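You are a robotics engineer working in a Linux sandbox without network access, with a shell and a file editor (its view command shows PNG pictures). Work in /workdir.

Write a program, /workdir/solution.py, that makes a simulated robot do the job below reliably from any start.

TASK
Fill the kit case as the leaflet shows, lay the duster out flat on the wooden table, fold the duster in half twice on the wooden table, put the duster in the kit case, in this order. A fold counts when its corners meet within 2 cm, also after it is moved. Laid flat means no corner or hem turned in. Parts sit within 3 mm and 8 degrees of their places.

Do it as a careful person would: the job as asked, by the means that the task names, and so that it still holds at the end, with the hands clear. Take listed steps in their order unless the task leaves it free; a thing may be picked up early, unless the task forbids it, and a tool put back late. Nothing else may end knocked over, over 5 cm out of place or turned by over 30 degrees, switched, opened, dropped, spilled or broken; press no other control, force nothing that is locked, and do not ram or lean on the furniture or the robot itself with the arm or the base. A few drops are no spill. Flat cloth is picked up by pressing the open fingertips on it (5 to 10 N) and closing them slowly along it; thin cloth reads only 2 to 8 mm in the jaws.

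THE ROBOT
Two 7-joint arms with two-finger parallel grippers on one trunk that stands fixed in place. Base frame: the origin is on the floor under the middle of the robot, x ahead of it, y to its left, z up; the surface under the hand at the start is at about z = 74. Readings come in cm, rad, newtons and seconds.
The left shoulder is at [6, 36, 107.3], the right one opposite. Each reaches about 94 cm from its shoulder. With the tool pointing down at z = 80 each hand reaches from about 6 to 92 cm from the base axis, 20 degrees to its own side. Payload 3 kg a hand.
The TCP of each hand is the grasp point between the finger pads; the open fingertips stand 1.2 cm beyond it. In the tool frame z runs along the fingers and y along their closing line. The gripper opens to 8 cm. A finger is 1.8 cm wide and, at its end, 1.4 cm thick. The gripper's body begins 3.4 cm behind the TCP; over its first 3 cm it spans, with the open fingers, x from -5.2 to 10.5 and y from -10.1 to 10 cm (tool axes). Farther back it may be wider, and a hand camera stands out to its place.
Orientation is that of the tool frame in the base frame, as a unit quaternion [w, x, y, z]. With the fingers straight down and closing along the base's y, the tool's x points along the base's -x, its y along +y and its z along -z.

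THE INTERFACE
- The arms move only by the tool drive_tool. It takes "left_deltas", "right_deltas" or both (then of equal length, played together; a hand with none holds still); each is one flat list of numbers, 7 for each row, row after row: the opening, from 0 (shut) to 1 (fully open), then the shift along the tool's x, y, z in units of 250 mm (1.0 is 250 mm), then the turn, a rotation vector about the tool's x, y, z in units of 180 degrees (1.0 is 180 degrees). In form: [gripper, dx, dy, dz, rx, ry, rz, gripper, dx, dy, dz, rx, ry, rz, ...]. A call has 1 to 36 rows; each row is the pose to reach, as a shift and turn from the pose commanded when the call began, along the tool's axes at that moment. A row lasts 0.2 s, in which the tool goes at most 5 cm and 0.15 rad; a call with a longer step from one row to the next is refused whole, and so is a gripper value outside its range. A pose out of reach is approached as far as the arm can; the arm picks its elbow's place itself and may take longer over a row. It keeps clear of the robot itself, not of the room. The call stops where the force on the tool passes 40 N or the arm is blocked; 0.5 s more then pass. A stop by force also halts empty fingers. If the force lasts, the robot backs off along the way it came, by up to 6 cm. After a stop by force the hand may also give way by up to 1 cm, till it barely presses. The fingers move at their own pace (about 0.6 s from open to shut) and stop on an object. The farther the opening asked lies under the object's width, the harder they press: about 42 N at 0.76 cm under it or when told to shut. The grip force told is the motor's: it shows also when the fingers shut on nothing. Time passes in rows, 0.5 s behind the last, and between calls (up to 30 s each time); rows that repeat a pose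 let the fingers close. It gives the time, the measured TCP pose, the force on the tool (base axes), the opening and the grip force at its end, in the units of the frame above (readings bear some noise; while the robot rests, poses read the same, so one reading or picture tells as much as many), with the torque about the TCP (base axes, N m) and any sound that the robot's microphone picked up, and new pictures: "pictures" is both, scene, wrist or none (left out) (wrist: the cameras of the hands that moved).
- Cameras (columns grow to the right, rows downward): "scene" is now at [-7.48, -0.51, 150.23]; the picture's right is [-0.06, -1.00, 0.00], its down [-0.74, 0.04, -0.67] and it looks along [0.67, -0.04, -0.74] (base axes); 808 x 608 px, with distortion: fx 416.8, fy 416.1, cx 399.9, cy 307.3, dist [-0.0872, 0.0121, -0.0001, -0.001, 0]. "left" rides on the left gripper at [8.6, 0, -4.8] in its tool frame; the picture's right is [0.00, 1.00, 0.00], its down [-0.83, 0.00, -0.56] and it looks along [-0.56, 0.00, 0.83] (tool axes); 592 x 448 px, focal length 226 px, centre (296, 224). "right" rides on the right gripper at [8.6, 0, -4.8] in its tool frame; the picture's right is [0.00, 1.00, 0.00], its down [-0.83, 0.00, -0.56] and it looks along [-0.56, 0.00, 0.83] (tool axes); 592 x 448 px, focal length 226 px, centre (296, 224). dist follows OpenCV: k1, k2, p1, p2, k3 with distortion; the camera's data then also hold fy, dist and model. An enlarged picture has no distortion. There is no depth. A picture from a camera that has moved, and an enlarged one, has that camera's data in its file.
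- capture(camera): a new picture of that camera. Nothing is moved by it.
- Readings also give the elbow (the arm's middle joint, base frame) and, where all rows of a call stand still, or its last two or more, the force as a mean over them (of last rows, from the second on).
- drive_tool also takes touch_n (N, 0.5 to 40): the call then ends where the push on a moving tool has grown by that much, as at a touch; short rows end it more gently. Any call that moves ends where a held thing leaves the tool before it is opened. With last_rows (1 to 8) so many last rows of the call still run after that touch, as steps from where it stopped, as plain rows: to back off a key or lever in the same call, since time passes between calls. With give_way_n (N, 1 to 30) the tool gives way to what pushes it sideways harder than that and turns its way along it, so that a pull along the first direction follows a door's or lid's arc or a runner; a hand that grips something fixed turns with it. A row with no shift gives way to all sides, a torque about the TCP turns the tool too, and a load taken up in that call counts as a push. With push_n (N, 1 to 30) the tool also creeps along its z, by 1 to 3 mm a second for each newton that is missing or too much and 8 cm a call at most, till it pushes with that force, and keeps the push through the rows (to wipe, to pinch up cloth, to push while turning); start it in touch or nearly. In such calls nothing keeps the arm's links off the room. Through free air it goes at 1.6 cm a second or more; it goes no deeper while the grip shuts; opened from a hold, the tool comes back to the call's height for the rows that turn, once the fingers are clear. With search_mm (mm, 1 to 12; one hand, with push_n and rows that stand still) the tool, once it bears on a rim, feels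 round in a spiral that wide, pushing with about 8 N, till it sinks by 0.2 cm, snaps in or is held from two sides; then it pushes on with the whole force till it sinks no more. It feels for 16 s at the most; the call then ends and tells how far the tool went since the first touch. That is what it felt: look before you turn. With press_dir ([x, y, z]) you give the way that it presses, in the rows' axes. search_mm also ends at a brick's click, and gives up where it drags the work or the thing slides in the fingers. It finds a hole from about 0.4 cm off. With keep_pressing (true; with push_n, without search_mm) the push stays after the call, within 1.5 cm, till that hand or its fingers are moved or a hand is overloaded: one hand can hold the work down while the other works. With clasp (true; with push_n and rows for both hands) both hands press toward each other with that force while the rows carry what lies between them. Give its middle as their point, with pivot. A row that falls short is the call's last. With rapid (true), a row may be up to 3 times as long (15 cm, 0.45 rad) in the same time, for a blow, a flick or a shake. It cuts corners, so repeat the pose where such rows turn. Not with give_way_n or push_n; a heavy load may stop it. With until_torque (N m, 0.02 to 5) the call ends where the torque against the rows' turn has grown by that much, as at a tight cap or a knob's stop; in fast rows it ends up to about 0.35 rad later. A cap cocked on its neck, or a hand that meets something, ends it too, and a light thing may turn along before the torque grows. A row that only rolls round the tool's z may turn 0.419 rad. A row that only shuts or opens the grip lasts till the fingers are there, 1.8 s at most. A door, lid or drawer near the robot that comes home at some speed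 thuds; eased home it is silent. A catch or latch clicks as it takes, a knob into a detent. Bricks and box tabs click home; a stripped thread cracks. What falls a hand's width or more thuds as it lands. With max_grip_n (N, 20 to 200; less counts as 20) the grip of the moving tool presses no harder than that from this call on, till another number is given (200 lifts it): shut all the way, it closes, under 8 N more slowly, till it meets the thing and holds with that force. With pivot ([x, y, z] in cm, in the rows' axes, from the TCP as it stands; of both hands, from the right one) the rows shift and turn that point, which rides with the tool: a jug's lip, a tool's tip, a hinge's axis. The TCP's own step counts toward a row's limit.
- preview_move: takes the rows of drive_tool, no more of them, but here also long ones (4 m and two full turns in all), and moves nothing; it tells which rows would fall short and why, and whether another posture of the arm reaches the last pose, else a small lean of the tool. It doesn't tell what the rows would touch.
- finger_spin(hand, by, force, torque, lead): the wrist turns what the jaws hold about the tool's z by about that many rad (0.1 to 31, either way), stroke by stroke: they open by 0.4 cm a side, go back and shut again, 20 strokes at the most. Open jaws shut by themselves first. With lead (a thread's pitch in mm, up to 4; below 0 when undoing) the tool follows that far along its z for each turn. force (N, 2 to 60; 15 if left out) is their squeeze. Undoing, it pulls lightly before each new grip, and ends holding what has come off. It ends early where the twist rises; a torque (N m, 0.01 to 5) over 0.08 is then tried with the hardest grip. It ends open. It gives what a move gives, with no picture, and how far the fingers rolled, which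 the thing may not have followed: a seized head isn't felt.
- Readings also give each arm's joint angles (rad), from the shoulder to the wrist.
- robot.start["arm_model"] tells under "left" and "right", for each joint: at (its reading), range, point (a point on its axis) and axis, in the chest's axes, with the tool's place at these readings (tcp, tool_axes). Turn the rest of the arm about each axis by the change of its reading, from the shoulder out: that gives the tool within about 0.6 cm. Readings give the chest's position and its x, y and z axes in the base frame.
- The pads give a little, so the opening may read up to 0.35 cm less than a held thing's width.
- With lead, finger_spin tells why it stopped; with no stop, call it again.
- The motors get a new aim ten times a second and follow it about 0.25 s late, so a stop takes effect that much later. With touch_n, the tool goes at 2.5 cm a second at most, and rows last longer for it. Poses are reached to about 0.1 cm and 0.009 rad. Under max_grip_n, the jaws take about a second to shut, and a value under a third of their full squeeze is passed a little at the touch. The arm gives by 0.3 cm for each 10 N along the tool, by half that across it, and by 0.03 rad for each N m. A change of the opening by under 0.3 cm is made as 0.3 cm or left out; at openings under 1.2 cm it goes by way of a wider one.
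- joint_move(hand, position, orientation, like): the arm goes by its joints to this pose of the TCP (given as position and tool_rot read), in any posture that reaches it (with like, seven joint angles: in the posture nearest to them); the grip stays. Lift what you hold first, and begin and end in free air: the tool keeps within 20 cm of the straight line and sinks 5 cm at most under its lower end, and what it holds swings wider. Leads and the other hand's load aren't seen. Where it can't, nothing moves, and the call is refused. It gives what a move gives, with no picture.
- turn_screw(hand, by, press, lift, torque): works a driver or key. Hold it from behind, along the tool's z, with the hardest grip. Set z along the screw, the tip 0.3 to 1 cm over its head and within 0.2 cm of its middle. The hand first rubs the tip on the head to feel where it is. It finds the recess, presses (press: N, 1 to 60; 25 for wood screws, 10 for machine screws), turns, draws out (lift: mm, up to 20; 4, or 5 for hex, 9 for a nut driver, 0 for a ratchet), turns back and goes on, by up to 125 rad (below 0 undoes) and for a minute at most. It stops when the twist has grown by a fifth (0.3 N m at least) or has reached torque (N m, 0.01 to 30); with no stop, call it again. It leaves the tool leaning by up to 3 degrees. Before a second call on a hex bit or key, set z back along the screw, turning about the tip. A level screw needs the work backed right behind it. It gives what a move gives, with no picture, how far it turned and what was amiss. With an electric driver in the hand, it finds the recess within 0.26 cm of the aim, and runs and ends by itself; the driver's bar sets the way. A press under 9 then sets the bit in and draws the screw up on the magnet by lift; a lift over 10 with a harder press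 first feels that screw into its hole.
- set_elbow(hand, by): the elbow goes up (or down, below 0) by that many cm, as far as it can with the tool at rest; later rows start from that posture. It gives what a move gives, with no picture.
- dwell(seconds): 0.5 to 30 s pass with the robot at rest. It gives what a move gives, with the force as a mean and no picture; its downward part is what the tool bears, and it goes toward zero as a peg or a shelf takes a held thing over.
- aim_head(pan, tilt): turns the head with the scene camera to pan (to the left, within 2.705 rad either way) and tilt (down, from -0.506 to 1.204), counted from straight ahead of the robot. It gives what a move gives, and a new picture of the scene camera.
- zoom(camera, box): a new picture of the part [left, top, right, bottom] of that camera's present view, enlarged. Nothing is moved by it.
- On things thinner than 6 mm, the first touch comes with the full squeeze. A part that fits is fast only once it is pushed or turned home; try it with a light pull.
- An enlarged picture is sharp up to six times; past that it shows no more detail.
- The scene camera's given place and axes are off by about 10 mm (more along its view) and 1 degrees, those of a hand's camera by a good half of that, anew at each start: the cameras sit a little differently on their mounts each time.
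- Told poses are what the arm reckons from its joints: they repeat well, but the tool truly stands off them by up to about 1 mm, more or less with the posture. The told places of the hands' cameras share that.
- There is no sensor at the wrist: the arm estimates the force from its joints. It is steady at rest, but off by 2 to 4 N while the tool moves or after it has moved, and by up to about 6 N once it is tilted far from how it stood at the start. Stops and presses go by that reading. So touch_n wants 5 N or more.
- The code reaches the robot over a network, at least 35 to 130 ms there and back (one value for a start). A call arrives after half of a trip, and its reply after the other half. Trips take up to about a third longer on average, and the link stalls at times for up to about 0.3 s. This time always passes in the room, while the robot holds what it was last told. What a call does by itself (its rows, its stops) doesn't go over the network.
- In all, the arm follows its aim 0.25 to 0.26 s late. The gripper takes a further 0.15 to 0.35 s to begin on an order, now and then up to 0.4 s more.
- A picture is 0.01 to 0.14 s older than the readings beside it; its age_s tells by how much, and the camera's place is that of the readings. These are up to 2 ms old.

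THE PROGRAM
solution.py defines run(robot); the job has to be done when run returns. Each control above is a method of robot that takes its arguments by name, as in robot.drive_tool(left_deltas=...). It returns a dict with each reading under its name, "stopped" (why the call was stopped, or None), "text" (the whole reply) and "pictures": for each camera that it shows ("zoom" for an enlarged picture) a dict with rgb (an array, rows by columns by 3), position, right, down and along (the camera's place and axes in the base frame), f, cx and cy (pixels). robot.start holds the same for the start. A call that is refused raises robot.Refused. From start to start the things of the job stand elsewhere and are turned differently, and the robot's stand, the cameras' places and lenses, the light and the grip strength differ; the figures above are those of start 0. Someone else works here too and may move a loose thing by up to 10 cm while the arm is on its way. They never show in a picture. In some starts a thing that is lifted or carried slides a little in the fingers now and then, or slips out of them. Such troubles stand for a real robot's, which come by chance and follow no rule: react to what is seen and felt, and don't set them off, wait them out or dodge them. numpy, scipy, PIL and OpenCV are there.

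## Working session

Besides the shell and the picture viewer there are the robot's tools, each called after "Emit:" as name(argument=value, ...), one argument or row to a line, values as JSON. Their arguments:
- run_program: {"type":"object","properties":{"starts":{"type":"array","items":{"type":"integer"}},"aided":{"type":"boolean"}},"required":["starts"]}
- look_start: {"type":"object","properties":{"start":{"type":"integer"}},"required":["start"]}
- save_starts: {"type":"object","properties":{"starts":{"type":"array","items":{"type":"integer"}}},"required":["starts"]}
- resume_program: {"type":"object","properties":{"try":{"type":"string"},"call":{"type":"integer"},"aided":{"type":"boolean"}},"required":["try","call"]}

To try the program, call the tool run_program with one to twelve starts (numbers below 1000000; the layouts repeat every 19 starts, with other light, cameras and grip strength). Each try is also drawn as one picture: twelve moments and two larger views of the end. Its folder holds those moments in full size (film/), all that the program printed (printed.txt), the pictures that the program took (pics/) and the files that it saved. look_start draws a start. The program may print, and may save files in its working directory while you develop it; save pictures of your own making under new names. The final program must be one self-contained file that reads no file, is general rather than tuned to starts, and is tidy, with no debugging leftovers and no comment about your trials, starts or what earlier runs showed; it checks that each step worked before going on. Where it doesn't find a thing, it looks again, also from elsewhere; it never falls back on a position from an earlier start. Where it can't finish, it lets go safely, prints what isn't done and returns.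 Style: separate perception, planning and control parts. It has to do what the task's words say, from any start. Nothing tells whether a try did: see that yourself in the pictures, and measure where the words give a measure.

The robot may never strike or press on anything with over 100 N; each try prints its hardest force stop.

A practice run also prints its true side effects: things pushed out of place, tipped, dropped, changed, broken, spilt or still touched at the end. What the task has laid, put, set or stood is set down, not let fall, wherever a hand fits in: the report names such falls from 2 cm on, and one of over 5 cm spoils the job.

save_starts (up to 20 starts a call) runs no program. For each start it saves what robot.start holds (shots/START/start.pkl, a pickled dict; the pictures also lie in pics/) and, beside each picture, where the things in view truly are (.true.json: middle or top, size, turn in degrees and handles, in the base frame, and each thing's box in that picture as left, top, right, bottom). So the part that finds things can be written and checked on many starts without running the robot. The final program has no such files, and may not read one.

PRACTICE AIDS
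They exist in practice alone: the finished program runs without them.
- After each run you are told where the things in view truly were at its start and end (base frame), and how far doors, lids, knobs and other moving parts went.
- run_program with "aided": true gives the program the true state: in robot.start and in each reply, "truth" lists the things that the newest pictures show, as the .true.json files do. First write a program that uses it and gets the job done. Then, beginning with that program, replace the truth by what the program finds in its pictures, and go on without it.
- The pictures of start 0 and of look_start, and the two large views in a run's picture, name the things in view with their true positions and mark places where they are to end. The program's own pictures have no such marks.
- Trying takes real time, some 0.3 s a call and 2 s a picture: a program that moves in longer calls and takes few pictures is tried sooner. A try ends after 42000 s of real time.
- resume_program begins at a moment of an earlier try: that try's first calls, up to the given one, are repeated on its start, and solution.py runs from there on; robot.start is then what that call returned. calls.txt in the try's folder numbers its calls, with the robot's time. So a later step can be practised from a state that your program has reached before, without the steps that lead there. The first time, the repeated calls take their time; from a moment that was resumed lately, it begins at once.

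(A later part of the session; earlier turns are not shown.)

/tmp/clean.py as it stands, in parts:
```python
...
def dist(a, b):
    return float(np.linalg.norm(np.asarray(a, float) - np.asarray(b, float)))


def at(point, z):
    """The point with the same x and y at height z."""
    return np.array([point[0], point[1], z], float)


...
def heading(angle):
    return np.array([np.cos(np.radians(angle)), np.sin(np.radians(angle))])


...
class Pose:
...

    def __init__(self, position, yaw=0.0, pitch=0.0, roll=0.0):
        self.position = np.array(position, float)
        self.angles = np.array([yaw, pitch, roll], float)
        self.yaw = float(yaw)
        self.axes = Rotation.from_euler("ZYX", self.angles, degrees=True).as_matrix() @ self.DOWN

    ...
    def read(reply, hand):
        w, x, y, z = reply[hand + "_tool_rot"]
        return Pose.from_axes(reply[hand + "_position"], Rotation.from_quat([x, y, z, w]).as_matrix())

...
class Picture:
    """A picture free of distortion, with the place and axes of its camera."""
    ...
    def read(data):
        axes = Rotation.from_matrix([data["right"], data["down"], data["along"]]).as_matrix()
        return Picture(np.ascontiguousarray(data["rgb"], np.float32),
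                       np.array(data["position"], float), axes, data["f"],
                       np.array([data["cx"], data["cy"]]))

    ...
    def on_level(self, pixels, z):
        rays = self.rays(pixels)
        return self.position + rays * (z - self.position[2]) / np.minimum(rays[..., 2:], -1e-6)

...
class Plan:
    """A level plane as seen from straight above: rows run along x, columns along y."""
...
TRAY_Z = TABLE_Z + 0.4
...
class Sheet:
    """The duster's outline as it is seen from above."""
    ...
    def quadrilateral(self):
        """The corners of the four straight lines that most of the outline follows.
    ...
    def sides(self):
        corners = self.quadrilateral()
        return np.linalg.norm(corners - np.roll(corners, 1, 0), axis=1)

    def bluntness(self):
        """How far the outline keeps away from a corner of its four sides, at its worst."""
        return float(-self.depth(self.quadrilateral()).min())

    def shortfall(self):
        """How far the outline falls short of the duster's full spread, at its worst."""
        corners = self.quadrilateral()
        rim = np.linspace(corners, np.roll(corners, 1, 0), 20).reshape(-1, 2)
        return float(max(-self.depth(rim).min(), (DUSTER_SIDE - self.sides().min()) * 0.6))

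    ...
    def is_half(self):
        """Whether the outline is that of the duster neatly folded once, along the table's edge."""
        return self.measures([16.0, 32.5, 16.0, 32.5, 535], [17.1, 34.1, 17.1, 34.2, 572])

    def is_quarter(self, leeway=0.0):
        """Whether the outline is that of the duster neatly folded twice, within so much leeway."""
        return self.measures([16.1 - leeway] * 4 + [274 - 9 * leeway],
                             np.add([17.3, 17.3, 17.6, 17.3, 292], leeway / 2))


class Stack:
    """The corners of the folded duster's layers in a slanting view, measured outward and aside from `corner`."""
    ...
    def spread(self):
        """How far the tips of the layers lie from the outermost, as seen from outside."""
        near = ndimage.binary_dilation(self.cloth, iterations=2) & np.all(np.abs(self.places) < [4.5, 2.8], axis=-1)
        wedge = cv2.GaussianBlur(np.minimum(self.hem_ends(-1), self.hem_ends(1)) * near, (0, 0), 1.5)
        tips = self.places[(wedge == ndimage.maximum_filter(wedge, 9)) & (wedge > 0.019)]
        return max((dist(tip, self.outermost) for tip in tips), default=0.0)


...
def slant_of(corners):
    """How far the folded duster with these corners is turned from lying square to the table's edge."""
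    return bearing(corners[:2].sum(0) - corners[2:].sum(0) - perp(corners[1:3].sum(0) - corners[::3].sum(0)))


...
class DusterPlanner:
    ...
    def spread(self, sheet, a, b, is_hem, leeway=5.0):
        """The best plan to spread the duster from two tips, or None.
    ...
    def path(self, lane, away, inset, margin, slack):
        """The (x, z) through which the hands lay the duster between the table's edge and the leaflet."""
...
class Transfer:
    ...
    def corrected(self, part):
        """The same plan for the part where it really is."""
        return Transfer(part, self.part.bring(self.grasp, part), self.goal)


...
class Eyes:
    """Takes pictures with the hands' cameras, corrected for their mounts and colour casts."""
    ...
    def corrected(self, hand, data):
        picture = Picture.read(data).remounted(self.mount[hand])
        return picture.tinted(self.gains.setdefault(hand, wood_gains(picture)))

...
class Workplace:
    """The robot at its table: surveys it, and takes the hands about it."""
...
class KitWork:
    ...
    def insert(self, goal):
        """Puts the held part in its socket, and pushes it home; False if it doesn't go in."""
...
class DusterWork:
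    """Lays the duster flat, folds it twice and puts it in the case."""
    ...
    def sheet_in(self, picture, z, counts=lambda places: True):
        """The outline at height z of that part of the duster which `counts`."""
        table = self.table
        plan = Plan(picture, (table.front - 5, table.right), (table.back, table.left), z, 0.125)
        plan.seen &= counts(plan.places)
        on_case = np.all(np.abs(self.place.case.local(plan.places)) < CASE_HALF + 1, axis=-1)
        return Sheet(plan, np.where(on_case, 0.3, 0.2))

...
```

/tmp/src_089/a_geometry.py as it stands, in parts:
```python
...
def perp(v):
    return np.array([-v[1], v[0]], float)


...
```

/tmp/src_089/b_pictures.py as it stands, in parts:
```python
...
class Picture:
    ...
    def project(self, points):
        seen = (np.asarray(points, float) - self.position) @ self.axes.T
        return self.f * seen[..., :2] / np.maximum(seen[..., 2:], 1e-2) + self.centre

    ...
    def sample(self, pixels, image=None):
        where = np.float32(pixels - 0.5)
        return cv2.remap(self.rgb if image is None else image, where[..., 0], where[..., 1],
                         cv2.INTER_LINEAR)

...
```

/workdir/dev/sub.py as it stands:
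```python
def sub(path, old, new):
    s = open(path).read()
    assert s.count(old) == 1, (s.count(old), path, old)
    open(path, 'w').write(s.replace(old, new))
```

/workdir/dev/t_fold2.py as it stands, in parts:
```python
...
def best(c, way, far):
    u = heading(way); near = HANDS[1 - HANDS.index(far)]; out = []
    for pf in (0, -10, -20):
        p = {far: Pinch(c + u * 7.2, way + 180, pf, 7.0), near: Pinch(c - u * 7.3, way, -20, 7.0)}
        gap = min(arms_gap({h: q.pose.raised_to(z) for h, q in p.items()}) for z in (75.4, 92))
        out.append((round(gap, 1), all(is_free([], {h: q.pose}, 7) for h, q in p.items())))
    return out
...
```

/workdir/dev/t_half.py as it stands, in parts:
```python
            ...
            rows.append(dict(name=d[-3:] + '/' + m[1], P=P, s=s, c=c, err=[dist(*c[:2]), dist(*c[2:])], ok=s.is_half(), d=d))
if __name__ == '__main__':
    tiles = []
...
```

```bash
cd /workdir; cat > dev/tl.py <<'EOF'
"""timeline of a clean run from its pictures: python dev/tl.py RUN_DIR"""
import sys, json, glob, os, pickle
sys.path.insert(0,'/tmp')
import numpy as np, cv2
from clean import *
LAY={0:(70,-6.5),1:(70,-16.5),2:(65,-11.5),3:(75,-1.5),4:(65,-11.5),5:(65,-21.5),6:(75,-1.5),7:(80,-6.5),8:(65,-1.5),9:(75,-6.5),10:(70,-6.5),11:(70,-11.5),12:(65,-11.5),13:(65,-21.5),14:(75,-1.5),15:(60,-6.5),16:(75,-1.5),17:(60,-16.5),18:(75,-1.5)}
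def load(p):
    d=json.load(open(p[:-4]+'.json')); d['rgb']=cv2.imread(p)[...,::-1]; return Picture.read(d)
def timeline(run):
    s=int(run.rstrip('/').split('start')[1].split('_')[0]); tx,ty=LAY[s%19]
    times={int(l.split()[0]):float(l.split()[1]) for l in open(run+'/calls.txt')}
    files=sorted(glob.glob(run+'/pics/*.png'),key=lambda p:int(os.path.basename(p).split('_')[0]))
    out=[]
    for p in files:
        if 'zoom' not in p: continue
        n=int(os.path.basename(p).split('_')[0]); d=json.load(open(p[:-4]+'.json'))
        if d['position'][2]>112 and d['along'][2]<-0.93:
            pic=load(p)
            plan=Plan(pic,(tx-40,ty-57),(tx+35,ty+57),74.2,0.125)
            sh=Sheet(plan,0.2)
            if not sh.found: continue
            try: sides=sh.sides(); short=sh.shortfall(); bl=sh.bluntness()
            except Exception: sides=np.zeros(4); short=bl=9
            out.append(dict(n=n,t=times[n],kind='top',area=sh.area,short=short,blunt=bl,sides=sides,mid=sh.middle,half=sh.is_half(),quarter=sh.is_quarter(),file=p))
        elif d['position'][2]>88:
            out.append(dict(n=n,t=times[n],kind='side',file=p,pos=d['position'],along=d['along']))
    return out
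if __name__=='__main__':
    for run in sys.argv[1:]:
        tl=timeline(run); pickle.dump(tl,open('/tmp/tl_'+os.path.basename(run.rstrip('/'))+'.pkl','wb'))
        first=next(i for i,e in enumerate(tl) if e['kind']=='top' and e['t']>200)
        w=[]
        for e in tl[first:]:
            if e['kind']=='side': w.append('g'); continue
            s='%d'%e['area']
            if e['area']>1055: s+='/%.2f'%e['short']
            if e['half']: s='H'+s
            if e['quarter']: s='Q'+s
            if e['half'] or e['quarter']: s+='@%d'%e['t']
            w.append(s)
        print(run.split('start')[1]+':',' '.join(w).replace('g g','gg').replace('g g','gg'))
EOF
cp solution.py /tmp/clean.py
(python dev/tl.py runs/089_start400 > /tmp/tl400.txt &) ; python dev/tl.py runs/089_start402 > /tmp/tl402.txt; sleep 15; cat /tmp/tl400.txt /tmp/tl402.txt
```

```text
Traceback (most recent call last):
  File "/workdir/dev/tl.py", line 30, in <module>
    tl=timeline(run); pickle.dump(tl,open('/tmp/tl_'+os.path.basename(run.rstrip('/'))+'.pkl','wb'))
  File "/workdir/dev/tl.py", line 26, in timeline
    out.append(dict(n=n,t=times[n],kind='side',file=p,pos=d['position'],along=d['along']))
                          ~~~~~^^^
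KeyError: 5234
Traceback (most recent call last):
  File "/workdir/dev/tl.py", line 30, in <module>
    tl=timeline(run); pickle.dump(tl,open('/tmp/tl_'+os.path.basename(run.rstrip('/'))+'.pkl','wb'))
  File "/workdir/dev/tl.py", line 24, in timeline
    out.append(dict(n=n,t=times[n],kind='top',area=sh.area,short=short,blunt=bl,sides=sides,mid=sh.middle,half=sh.is_half(),quarter=sh.is_quarter(),file=p))
                          ~~~~~^^^
KeyError: 4969
```

```bash
cd /workdir; tail -3 runs/089_start400/calls.txt; ls runs/089_start400/pics | sort -n | tail -3; grep -c . runs/089_start400/calls.txt; awk '{print $4}' runs/089_start400/calls.txt | sort | uniq -c; grep -n "zoom" runs/089_start400/calls.txt | tail -3; ls runs/089_start400/pics | grep zoom.png | sort -n | head -3;  grep "zoom" runs/089_start400/calls.txt | head -3
```

```text
5223 9014.8 s drive_tool
5224 9015.9 s drive_tool
5225 9018.1 s drive_tool
5307_left.png
5308_zoom.json
5308_zoom.png
5225
    400 capture
   3406 drive_tool
      6 joint_move
    958 preview_move
    143 set_elbow
    312 zoom
5176:5176 8897.7 s zoom
5194:5194 8934.0 s zoom
5210:5210 8974.4 s zoom
011_zoom.png
017_zoom.png
021_zoom.png
10 9.9 s zoom
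15 14.6 s zoom
18 18.1 s zoom
```

```bash
cd /workdir; python - <<'EOF'
exec(open('dev/sub.py').read())
sub('dev/tl.py',"""    times={int(l.split()[0]):float(l.split()[1]) for l in open(run+'/calls.txt')}
""","""    zooms=[(int(l.split()[0]),float(l.split()[1])) for l in open(run+'/calls.txt') if 'zoom' in l]
""")
sub('dev/tl.py',"""    for p in files:
        if 'zoom' not in p: continue
        n=int(os.path.basename(p).split('_')[0]); d=""","""    files=[p for p in files if 'zoom' in p]; times=dict(zooms)
    for p,(n,_) in zip(files,zooms):
        d=""")
EOF
(python dev/tl.py runs/089_start400 > /tmp/tl400.txt &) ; python dev/tl.py runs/089_start402 > /tmp/tl402.txt; sleep 8; cat /tmp/tl400.txt /tmp/tl402.txt
```

```text
400: 214 366 545 610 533 953 1043 1058/1.86 419 303 296 296 373 489 490 979 1049 1012 967 958 449 371 531 815 1030 1068/1.87 1071/1.85 969 899 1009 1054 1077/2.12 909 904 376 519 473 259 383 542 854 914 1009 1011 1017 1078/0.50 H544@2369 gggg H548@2411 g 273 g 273 237 400 411 831 803 946 1066/0.69 H549@2833 gggg H552@2877 g Q280@2933 gg Q279@2968 gg 279 g 279 224 431 382 488 922 1047 1072/0.76 961 1052 1056/1.27 977 1052 1074/1.03 1023 1071/0.81 1080/0.54 H546@3694 gggg H546@3735 g Q274@3802 ggg 273 273 307 559 973 1058/0.60 H546@4061 g H546@4073 407 395 350 309 309 741 915 963 987 992 1072/1.33 1076/1.37 984 1059/1.10 1056/1.55 995 1059/1.28 1069/0.99 1028 1078/0.51 H547@4872 gggg H550@4914 gg 196 230 258 355 461 448 326 416 810 926 1021 1063/0.67 1082/0.65 1052 1040 1070/0.89 1078/0.85 994 1062/1.09 1069/1.07 1035 976 1077/0.74 1081/0.56 H549@5889 gggg H551@5932 g Q283@5989 ggg Q283@6013 253 221 335 344 389 213 392 217 362 409 415 365 435 300 466 987 1067/0.67 H544@6727 gggg H548@6770 g Q276@6828 ggg Q276@6851 376 423 497 288 280 364 322 420 435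 849 905 906 926 1019 1042 942 1035 997 973 1030 1028 1012 1074/0.74 1080/0.75 969 1018 1042 963 1069/1.15 1089/1.16 1042 1089/0.37 H548@8129 gggg H551@8170 g Q277@8228 ggg Q277@8252 225 160 476 557 923 1067/1.02 1072/0.92 1025 1054 1072/0.64 H545@8637 gggg H548@8682 g Q277@8758 gg Q279@8789 gg 294 ggg 294 148 318 348
402: 226 378 381 361 648 1050 1095/0.35 H559@816 gggg H557@860 g Q289@918 ggg Q289@944 204 393 602 808 774 759 811 1048 1090/1.62 1105/1.57 1075/1.63 831 980 1036 978 849 850 805 795 422 340 686 843 886 951 971 923 817 874 883 977 893 872 709 552 645 877 864 837 738 671 559 661 660 907 933 865 655 839 821 664 402 439 694 685 707 701 603 731 841 850 859 719 575 688 828 937 860 813 787 757 601 290 387 206 369 402 320 301 295 263 325 504 500 611 590 834 907 1045 1099/0.75 1047 1100/1.44 1108/1.40 1032 1028 1087/1.34 1106/1.29 1015 1053 1108/1.47 1006 1065/1.49 1110/1.46 1063/1.51 931 1058/1.33 1079/1.55 1107/1.63 1054 1090/1.64 1106/1.71 1053 1053 1018 953 1058/1.71 1085/1.55 964 1038 1079/1.27 995 1074/1.29 1083/1.26 434 769 727 941 1057/1.60 1094/1.58 1009 1059/1.46 1055/1.87 907 837 822 786 989 1063/1.65 1073/1.49 1043 925 1011 1048 1078/1.09 1027 877 960 1051 987 1041 1044 897 843 998 1036 1092/0.79 1042 628 342 589 1009 1060/1.46 1084/1.36 958 1005 1066/1.41 1079/1.42 1005 941 879 986 1066/1.51 1095/1.45 955 721 554 784 980 1050 1093/1.34 988 917 725 766 426 466 919 1025 1055/1.51 936 978 1097/1.19 1109/1.24 1006 941 898 1014 1088/1.24 1097/1.20 981 1058/1.28 1098/1.24 957 1030 1035 915 877 771 948
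```

```bash
cd /workdir; cat > dev/mont.py <<'EOF'
import sys,pickle; sys.path.insert(0,'/tmp'); sys.path.insert(0,'dev')
import numpy as np, cv2
from tl import load, Plan
def tile(e,size=320,half=21):
    pic=load(e['file'])
    if e['kind']=='top':
        m=e['mid']; plan=Plan(pic,m-half,m+half,74.2,2*half/size)
        im=np.uint8(np.clip(plan.rgb[:size,:size][::-1,::-1]*1.25,0,255))[...,::-1].copy()
        txt='%d t%d %d/%.2f'%(e['n'],e['t'],e['area'],e['short'])
    else:
        im=cv2.resize(np.uint8(pic.rgb)[...,::-1],(size,size)); txt='%d t%d'%(e['n'],e['t'])
    im=cv2.resize(im,(size,size)); cv2.putText(im,txt,(3,13),0,0.42,(0,255,255),1); return im
def montage(es,out,cols=5,size=320,half=21):
    ts=[tile(e,size,half) for e in es]
    while len(ts)%cols: ts.append(np.zeros_like(ts[0]))
    cv2.imwrite(out,np.vstack([np.hstack(ts[i:i+cols]) for i in range(0,len(ts),cols)]))
def get(run): return pickle.load(open('/tmp/tl_%s.pkl'%run,'rb'))
EOF
python - <<'EOF'
import sys; sys.path.insert(0,'/workdir/dev')
from mont import *
tl=get('089_start402')
es=[e for e in tl if e['kind']=='top' and e['area']>1085]
print(len(es)); montage(es[:20],'/workdir/v/m402.png',5,340)
EOF
```

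```text
23
```

View /workdir/v/m402.png

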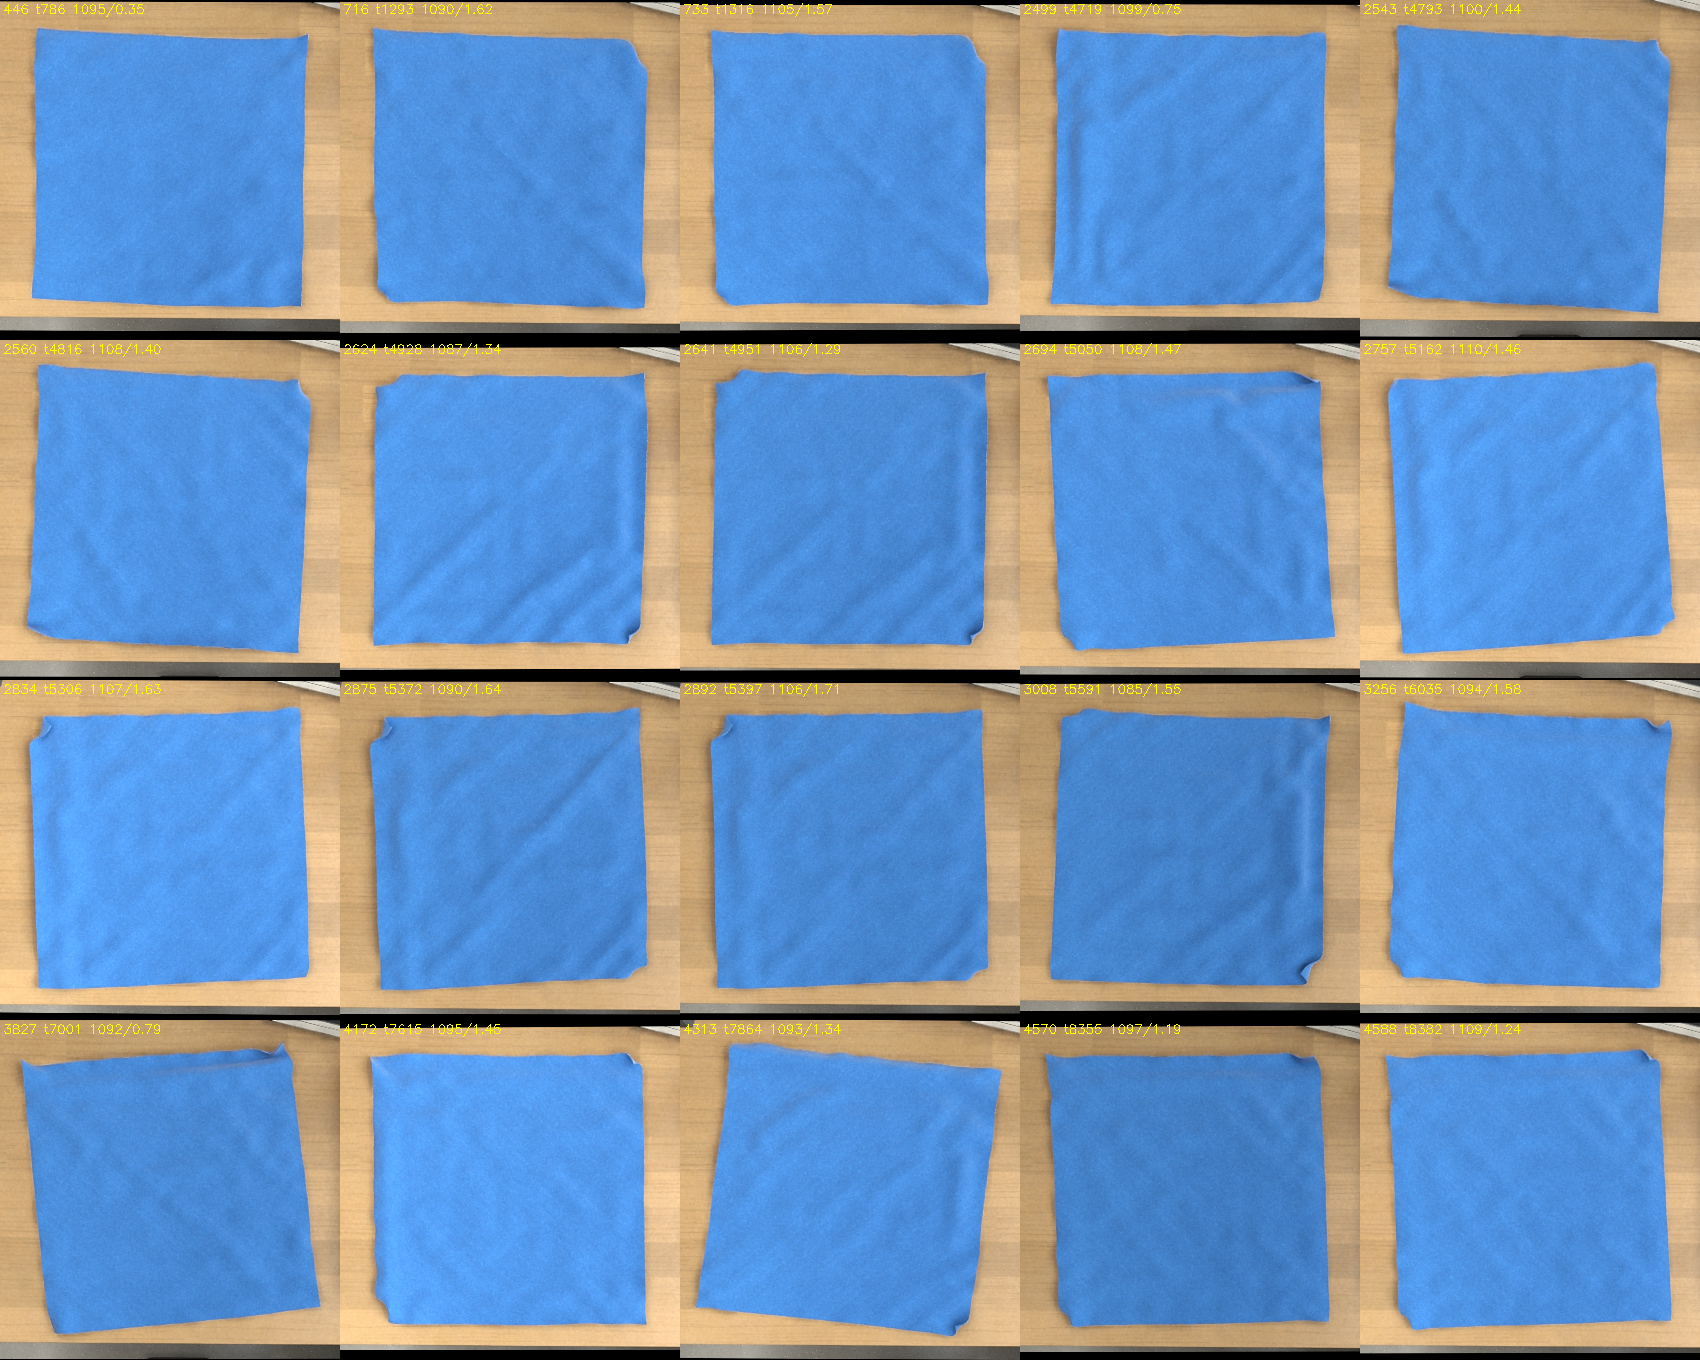

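```bash
cd /workdir; (python dev/tl.py runs/089_start401 runs/089_start403 runs/089_start405 runs/089_start406 runs/089_start408 > /tmp/tla.txt &) ; python dev/tl.py runs/089_start407 runs/089_start409 runs/089_start410 runs/089_start411 > /tmp/tlb.txt; sleep 6; cat /tmp/tla.txt /tmp/tlb.txt; sed -n '/^class Eyes/,/^class /p' solution.py | head -60
```

```text
401: 230 348 503 261 418 618 972 1030 1033 1028 997 1030 1031 862 471 492 634 648 605 920 920 1009 1066/0.75 1085/0.56 540 g 539 354 328 314 494 597 791 727 720 720 674 384 313 805 954 994 1027 1019 980 979 979 978 978 978 977 977 1004 1063/0.76 1084/0.44 H551@2087 ggg H549@2137 g Q281@2191 gg Q283@2226 g 279 gg 275 224 258 344 356 945 1004 1061/1.75 1042 1019 1080/0.43 H553@2705 ggg H552@2754 g 284 g 284 278 242 297 506 641 636 637 635 879 921 973 1018 1020 999 978 1072/0.89 1085/0.92 1055/0.92 989 1063/0.82 1088/0.53 H556@3565 ggg H554@3615 g 271 g 271 181 308 491 483 792 865 830 942 1078/0.55 1092/0.47 H553@4095 ggg H551@4147 g Q280@4203 gg Q279@4236 gg Q291@4287 gg
403: 247 382 348 372 373 515 1076/0.79 1088/0.69 1090/0.65 1067/1.18 544 534 792 778 1034 1104/0.35 H571@893 ggg H571@944 g Q291@996 gg 290 gg Q281@1078 gg
405: 236 384 364 188 332 452 477 381 382 888 802 910 812 953 898 855 921 1057/0.72 1068/0.60 533 g 533 360 547 975 1047 1062/0.97 969 770 742 913 877 997 1056/0.82 1064/0.80 947 724 366 729 831 1009 1053 1055/1.06 908 825 726 795 779 360 317 487 833 829 898 927 1018 1030 996 1067/0.79 1076/0.71 1004 1074/0.59 H544@2781 gggg H546@2823 g Q278@2883 gg Q277@2915 gg 296 gg
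406: 259 328 443 901 875 980 1100/0.45 H555@489 gggg H555@530 g Q284@586 gg 271 gg Q281@669 gg
408: 220 414 444 366 387 339 498 1013 1073/0.45 541 gggg H545@762 H545@794 542 g 542 366 555 983 1050 1068/0.74 H542@1059 gggg H543@1102 g Q274@1156 gg Q276@1190 gg Q289@1240 gg
407: 244 407 467 529 836 820 876 872 934 957 968 1032 1078/0.63 1088/0.61 996 1051 1053 1015 1076/0.41 523 g 522 307 432 716 991 1053 1086/0.83 1028 1070/1.00 1076/0.93 1051 1087/1.15 1088/1.17 1020 1079/1.04 1083/1.06 1009 1048 1043 271 277 445 959 1057/0.72 518 g 518 246 476 779 1001 1026 1059/2.06 1027 1076/0.41 H543@2483 ggg H540@2530 g Q275@2592 gg Q276@2625 gg 293 gg
409: 249 330 573 867 729 1046 1158/0.87 1159/0.56 1103/0.79 1177/0.34 593 gggg 594 g 304 gg 297 gg 312 gg
410: 191 414 377 770 959 1007 1073/0.98 1098/0.29 526 g 526 382 367 333 700 1044 1090/0.42 549 g 548 286 529 558 754 1030 1089/0.64 1096/0.35 H553@1189 gggg H554@1230 g Q282@1292 gg Q277@1323 g 257 248 gg 310 gg
411: 233 355 442 873 401 289 343 445 395 449 225 403 395 891 843 909 947 1031 1025 1079/0.51 H539@995 ggggg H539@1034 328 340 320 330 387 502 599 953 1072/0.85 1090/0.34 H549@1457 ggg H545@1504 g 275 gg 276 gg Q282@1645 ggg Q282@1673 368 425 546 1006 1065/1.04 1071/1.02 1043 1076/1.27 1082/1.25 1007 1076/1.32 1084/1.31 904 983 1076/1.23 1069/1.27 903 858 427 616 901 1004 1070/1.13 1080/1.10 1077/1.13 1024 1080/1.12 1086/1.13 963 1046 1083/0.36 H547@2907 ggg H545@2958 g Q278@3018 gg Q275@3051 gg Q285@3102 ggg Q285@3132 234 489 348 372 311 387 363 729 683 990 1033 1075/0.57 H546@3669 gggg H546@3715 254 360 391 207 294 348 327 327 475 362 464 405 322 403 867 911 1019 919 1004 998 977 969 946 914 877 943 970 994 1067/0.71 1080/0.58 H547@4849 ggg H543@4897 g Q275@4954 gg 273 g 272 gg Q279@5071 gg
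class Eyes:
    """Takes pictures with the hands' cameras, corrected for their mounts and colour casts."""

    def __init__(self, robot):
        self.robot = robot
        self.mount = {hand: np.zeros(6) for hand in HANDS}
        self.gains = {}

    def corrected(self, hand, data):
        picture = Picture.read(data).remounted(self.mount[hand])
        return picture.tinted(self.gains.setdefault(hand, wood_gains(picture)))

    def look(self, hand):
        return self.corrected(hand, self.robot.capture(camera=hand)["pictures"][hand])

    def enlarge(self, hand, picture, points, margin):
        """An enlarged picture of the points and their surroundings, which the present `picture` shows."""
        around = np.vstack([points + at(heading(angle) * margin * 1.4, 0) for angle in range(45, 360, 90)])
        return self.corrected(hand, self.robot.zoom(camera=hand, box=picture.box_round(around))["pictures"]["zoom"])


class Workplace:
```

```bash
cd /workdir; cat > dev/cal.py <<'EOF'
"""offline survey of a clean run: mounts, table, case"""
import sys, json, glob, os, pickle
sys.path.insert(0,'/tmp')
import numpy as np, cv2
import clean
from clean import *
def raw(p):
    d=json.load(open(p[:-4]+'.json')); d['rgb']=cv2.imread(p)[...,::-1]; return d
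def files_of(run):
    return [p for p in sorted(glob.glob(run+'/pics/*.png'),key=lambda p:int(os.path.basename(p).split('_')[0])) if not os.path.basename(p).startswith('000')]
class Fake:
    def __init__(s,run): s.files=files_of(run); s.i=0
    def nxt(s,name):
        p=s.files[s.i]; s.i+=1; assert name in p,(name,p); return {'pictures':{name:raw(p)}}
    def capture(s,camera): return s.nxt(camera)
    def zoom(s,camera,box): return s.nxt('zoom')
class Dummy:
    def __getattr__(s,k): return lambda *a,**kw: True
def survey(run):
    f='/tmp/cal_'+os.path.basename(run)+'.pkl'
    if os.path.exists(f): return pickle.load(open(f,'rb'))
    place=Workplace.__new__(Workplace); place.arms=Dummy(); place.eyes=Eyes(Fake(run)); place.case=place.table=None
    place.go=place.make_room_for=lambda *a,**k: True
    place.survey()
    out=dict(mount=place.eyes.mount,gains=place.eyes.gains,table=place.table,case=place.case)
    pickle.dump(out,open(f,'wb')); return out
def pictures(run):
    """(call, time, hand, whole picture file, zoom picture) of all zooms"""
    cal=survey(run); eyes=Eyes(None); eyes.mount,eyes.gains=cal['mount'],cal['gains']
    zooms=iter([(int(l.split()[0]),float(l.split()[1])) for l in open(run+'/calls.txt') if 'zoom' in l])
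    for p in files_of(run):
        if 'zoom' not in p: hand='left' if 'left' in p else 'right'; whole=p; continue
        n,t=next(zooms); yield n,t,hand,whole,p,(lambda p=p,hand=hand: eyes.corrected(hand,raw(p)))
if __name__=='__main__':
    for run in sys.argv[1:]:
        c=survey(run); print(run,c['table'].front,c['table'].right,c['case'].middle,{h:np.round(m,3) for h,m in c['mount'].items()})
EOF
cat > dev/tl2.py <<'EOF'
import sys; sys.path.insert(0,'dev')
from cal import *
def timeline(run):
    cal=survey(run); w=DusterWork.__new__(DusterWork); w.table=cal['table']; w.place=type('P',(),{'case':cal['case']})
    out=[]; last=None
    for n,t,hand,whole,p,get in pictures(run):
        d=json.load(open(p[:-4]+'.json')); e=dict(n=n,t=t,file=p,hand=hand)
        if t<200: continue
        if d['position'][2]>116 and d['along'][2]<-0.93:
            pic=get(); sh=w.sheet_in(pic,74.2)
            if not sh.found: continue
            tray=sh.middle[1]<cal['case'].middle[1]+8
            if tray: sh=w.sheet_in(pic,TRAY_Z+0.4)
            try: e.update(kind='top',tray=tray,area=sh.area,short=sh.shortfall(),sides=sh.sides(),mid=sh.middle,half=sh.is_half(),quarter=sh.is_quarter(0.7*tray),quad=sh.quadrilateral())
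            except Exception: continue
            out.append(e); last=e
        elif last is not None and 88<d['position'][2]<116:
            pic=get(); ray=pic.on_level(pic.size/2,74.1)[:2]; q=last['quad']; best=None
            for k in (2,3):
                o=heading(slant_of(q)+90*k-45); dd=dist(q[k]-o*4,ray)
                if best is None or dd<best[0]: best=(dd,k,o)
            if best[0]>5 or last['area']>650: e.update(kind='other'); out.append(e); continue
            _,k,o=best; corner=at(q[k],(TRAY_Z if last['tray'] else 74)+0.1); st=Stack(pic,corner,o)
            outside=(pic.position[:2]-corner[:2])@o>0
            e.update(kind='side',k=k,outside=outside,corner=corner,outward=o,found=st.found,spread=st.spread() if st.found and outside else 0,outer=st.outermost[0] if st.found else 0); out.append(e)
    return out
def show(tl):
    w=[]
    for i,e in enumerate(tl):
        if e['kind']=='top':
            s=('T' if e['tray'] else '')+('H' if e['half'] else 'Q' if e['quarter'] else '')+'%d'%e['area']
            if e['area']>1055: s+='/%.2f'%e['short']
            if e['half'] or e['quarter'] or e['tray']: s+='@%d'%e['t']
            prev=[x for x in tl[:i] if x['kind']=='top']
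            if prev and ((prev[-1]['area']>1055 and 500<e['area']<600 and not e['half']) or (prev[-1]['half'] and 255<e['area']<310 and not e['quarter']) or (e['tray'] and not e['quarter'])): s+='('+' '.join('%.1f'%v for v in e['sides'])+')'
            w.append(s)
        elif e['kind']=='other': w.append('.')
        elif not e['outside'] and tl[i-1]['kind']=='side':
            o=tl[i-1]; h=(o['spread']+e['outer']-o['outer'])/1.7-0.2
            w.append('g[%.1f %.1f]'%(o['spread'],h))
    return ' '.join(w)
if __name__=='__main__':
    for run in sys.argv[1:]:
        tl=timeline(run); pickle.dump(tl,open('/tmp/tl_'+os.path.basename(run)+'.pkl','wb')); print(run.split('start')[1]+':',show(tl),flush=True)
EOF
(python dev/tl2.py runs/089_start400 runs/089_start403 runs/089_start405 runs/089_start406 runs/089_start408 runs/089_start409 runs/089_start410 > /tmp/tla.txt 2>&1 &) ; python dev/tl2.py runs/089_start402 runs/089_start401 runs/089_start407 runs/089_start411 > /tmp/tlb.txt 2>&1; while pgrep -f tl2.py >/dev/null; do sleep 1; done; python - <<'EOF'
import re
for f in ('/tmp/tla.txt','/tmp/tlb.txt'):
    for l in open(f):
        # compress flatten stretches
        w=l.split(' '); out=[]; run=0
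        for i,x in enumerate(w):
            plain=re.fullmatch(r'\d+(/[\d.]+)?',x.strip())
            nxt=w[i+1] if i+1<len(w) else ''
            prv=w[i-1] if i else ''
            if plain and re.fullmatch(r'\d+(/[\d.]+)?',nxt.strip()) and re.fullmatch(r'\d+(/[\d.]+)?',prv.strip()): run+=1
            else:
                if run: out.append('<%d>'%run); run=0
                out.append(x.strip())
        print(' '.join(out))
EOF
```

```text
400: 213 <44> 1100/0.45 H553@2369 g[0.2 1.5] g[1.3 0.7] H557@2411 277(16.8 15.9 16.9 16.6) . 277 <6> 1088/0.44 H558@2833 g[1.6 0.8] g[0.1 0.6] H560@2877 Q284@2933 g[0.1 0.6] Q282@2968 . . T261@3028(17.0 16.1 14.5 16.8) . T261@3036(17.0 16.1 14.5 16.8) 226 <14> 1105/0.56 H556@3694 g[1.1 1.2] g[0.1 0.8] H554@3735 Q277@3802 g[1.9 2.0] . Q277@3827 276 <3> 1082/0.35 555(16.2 32.8 16.6 34.2) . H555@4073 411 <18> 1100/0.39 H558@4872 g[1.2 1.0] g[0.1 -0.1] H558@4914 . 196 <22> 1105/0.60 H558@5889 g[0.0 1.0] g[0.6 0.3] H559@5932 Q286@5989 g[0.7 2.1] . Q287@6013 256 <15> 1091/0.37 H554@6727 g[0.3 0.4] g[0.2 0.4] H556@6770 Q279@6828 g[2.7 2.1] . Q280@6851 380 <30> 1113/0.36 H558@8129 g[0.7 0.2] g[0.2 0.5] H559@8170 Q280@8228 g[2.8 2.5] . Q281@8252 228 <8> 1096/0.37 H554@8637 g[0.1 -0.2] g[0.6 0.1] H556@8682 Q281@8758 g[1.0 1.3] Q283@8789 . . TQ280@8843 g[2.9 2.6] . TQ280@8864 149 <1> 352
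403: 243 <14> 1087/0.38 H560@893 g[0.1 -0.2] H559@944 Q285@996 g[0.5 0.5] Q282@1028 . . TQ279@1078 g[1.4 1.0]
405: 234 <17> 1090/0.48 544(15.4 33.2 16.7 34.0) . 544 <39> 1097/0.61 H556@2781 g[0.2 0.6] g[1.8 1.2] H558@2823 Q284@2883 g[1.3 1.4] Q282@2915 . . TQ275@2965 g[1.6 1.2]
406: 255 <5> 1101/0.45 H559@489 g[0.1 -0.0] g[0.0 -0.0] H561@530 Q287@586 g[0.7 0.8] Q275@619 . . TQ274@669 g[1.4 0.9]
408: 220 <7> 1097/0.25 H552@721 g[1.5 0.7] g[0.1 0.1] H555@762 H555@794 H551@809 . H551@843 371 <3> 1091/0.47 H552@1059 g[0.1 0.7] g[0.1 -0.2] H552@1102 Q278@1156 g[0.6 0.9] Q280@1190 . . TQ277@1240 g[1.5 1.3]
409: 231 <8> 1103/0.26 H557@818 g[0.0 -0.2] g[0.0 -0.2] H556@861 Q284@932 g[0.7 1.0] Q278@964 . . TQ272@1013 g[1.6 1.1]
410: 236 <6> 1098/0.23 532(14.5 33.0 16.9 34.2) . 532 <5> 1094/0.36 553(16.5 32.5 16.6 33.7) . 553 <6> 1099/0.30 H557@1189 g[0.5 0.4] g[0.1 0.4] H561@1230 Q286@1292 g[1.9 1.3] Q283@1323 . 266 257 . . TQ282@1427 g[1.3 1.8]
402: 221 <5> 1087/0.36 H555@816 g[0.1 0.0] g[1.2 1.0] H557@860 Q287@918 g[2.5 2.2] . Q288@944 200 <207> 945
401: 223 <22> 1095/0.53 545(16.7 32.6 15.7 34.2) . 544 <27> 1094/0.42 H556@2087 g[1.3 0.8] H555@2137 Q283@2191 g[0.1 0.2] Q286@2226 . 281 . . 277 <9> 1090/0.45 H557@2705 g[0.9 1.1] H558@2754 285(16.7 16.2 16.8 17.4) . 285 <20> 1098/0.58 H561@3565 g[0.0 0.1] H560@3615 272(16.6 15.8 16.7 16.4) . 272 <9> 1102/0.44 H558@4095 g[0.3 0.1] H557@4147 Q282@4203 g[0.6 0.9] Q282@4236 . . TQ277@4287 g[1.6 1.4]
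407: 245 <17> 1100/0.25 534(17.0 33.2 14.7 33.9) . 533 <22> 1080/0.53 529(16.9 32.7 14.7 34.2) . 529 <7> 1099/0.23 H555@2483 g[1.3 0.9] H553@2530 Q281@2592 g[0.5 0.5] Q283@2625 . . TQ282@2676 g[2.0 1.2]
411: 231 <18> 1098/0.46 H548@995 g[0.7 1.2] g[2.4 1.8] . H549@1034 333 <8> 1108/0.26 H559@1457 g[0.1 0.1] H556@1504 Q280@1565 g[1.4 1.5] Q282@1594 . . TQ273@1645 g[2.1 2.9] . TQ274@1673 373 <29> 1103/0.36 H557@2907 g[0.3 0.4] H556@2958 Q283@3018 g[1.7 1.7] Q281@3051 . . TQ277@3102 g[1.7 2.4] . TQ277@3132 235 <10> 1094/0.52 H556@3669 g[2.5 1.7] . H557@3715 257(9.2 27.2 11.3 24.0) 365 <27> 1099/0.43 H557@4849 g[0.4 1.3] H554@4897 Q280@4954 g[1.2 1.0] Q278@4984 . Q277@5019 . . TQ270@5071 g[1.7 1.5]
```

```bash
cd /workdir; python - <<'EOF'
import sys; sys.path.insert(0,'/workdir/dev')
from mont import *
es=[]
for s in (400,401,405,407,410,411):
    tl=[e for e in get('089_start%d'%s) if e['kind']=='top']
    for a,b in zip(tl,tl[1:]):
        if a['area']>1055 and a['short']<0.66 and 500<b['area']<600 and not b['half']: es+= [a,b]
print(len(es)); montage(es,'/workdir/v/m_f1.png',4,420,20)
EOF
```

```text
14
```

View /workdir/v/m_f1.png

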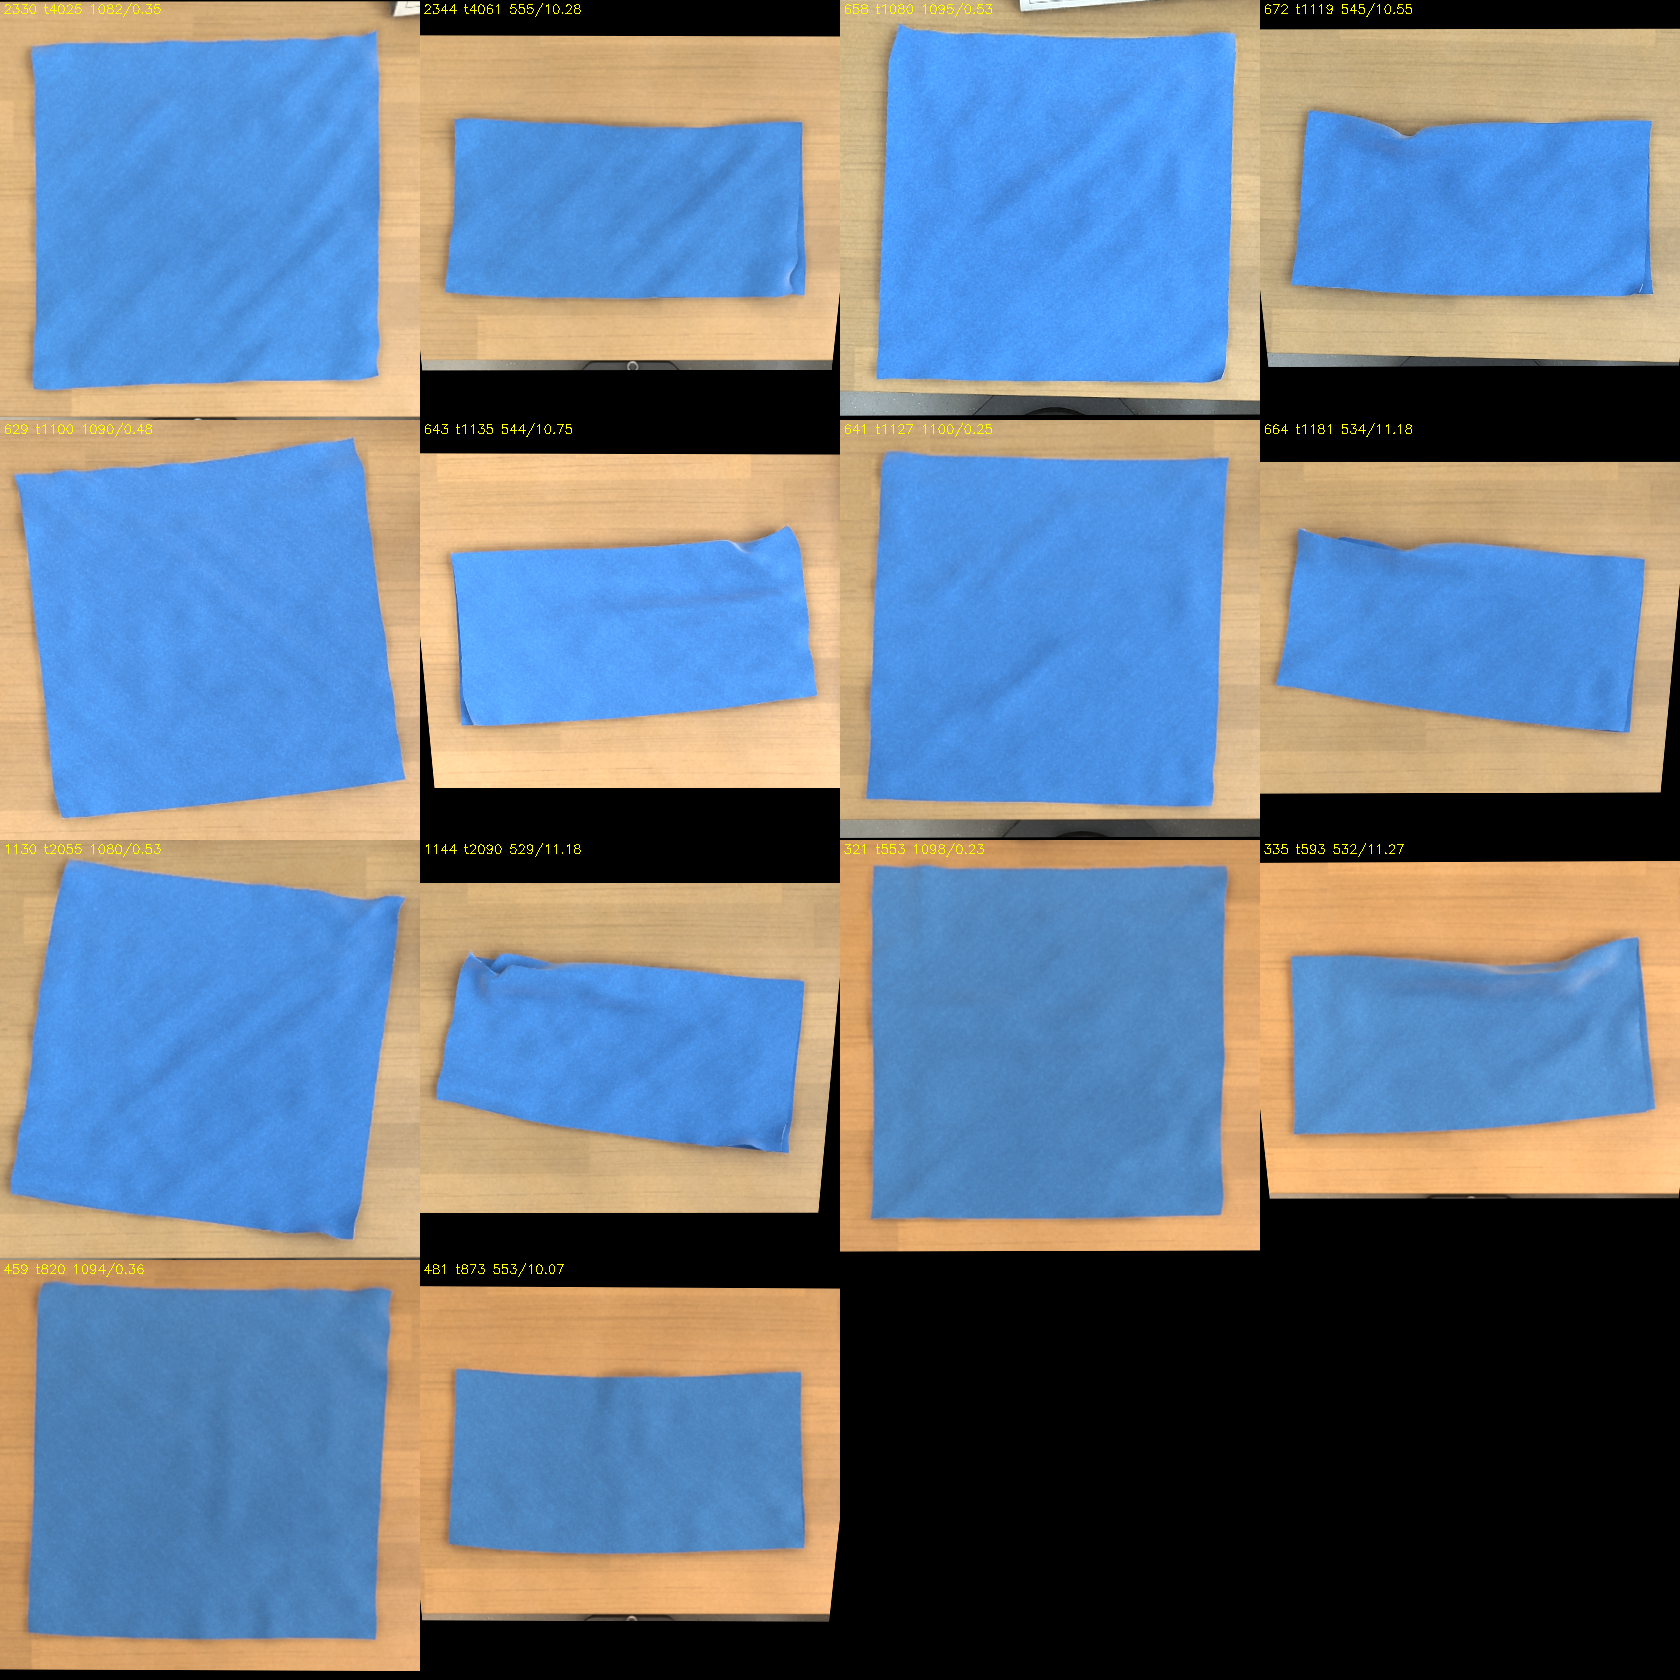

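```bash
cd /workdir; cat >> dev/mont.py <<'EOF'
from cal import survey, raw, Eyes, at, perp
def side_tile(e,run,size=320):
    c=survey('/workdir/runs/'+run); ey=Eyes(None); ey.mount,ey.gains=c['mount'],c['gains']; pic=ey.corrected(e['hand'],raw('/workdir/'+e['file']))
    u,v=np.meshgrid(np.linspace(4,-6,size),np.linspace(5,-5,size),indexing='ij')
    P=e['corner']+u[...,None]*at(e['outward'],0)+v[...,None]*at(perp(e['outward']),0)
    im=np.uint8(np.clip(pic.sample(pic.project(P))*1.3,0,255))[...,::-1].copy()
    if e['outside']: im=im[::-1,::-1].copy()
    cv2.putText(im,'%s t%d %s %.1f %.1f'%(run[-3:],e['t'],'out' if e['outside'] else 'across',e['spread'],e['outer']),(3,13),0,0.42,(0,255,255),1); return im
def grid(ts,out,cols):
    while len(ts)%cols: ts.append(np.zeros_like(ts[0]))
    cv2.imwrite(out,np.vstack([np.hstack(ts[i:i+cols]) for i in range(0,len(ts),cols)]))
EOF
python - <<'EOF'
import sys; sys.path.insert(0,'/workdir/dev')
from mont import *
ts=[]
for s in (400,402):
    run='089_start%d'%s; tl=get(run)
    for i,e in enumerate(tl[:-2]):
        if e['kind']=='top' and e['quarter'] and tl[i+1]['kind']=='side' and tl[i+2]['kind']=='side':
            ts+=[tile(e,280,11),side_tile(tl[i+1],run,280),side_tile(tl[i+2],run,280)]
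grid(ts,'/workdir/v/m_f2.png',6)
EOF
```

```text
(no output)
```

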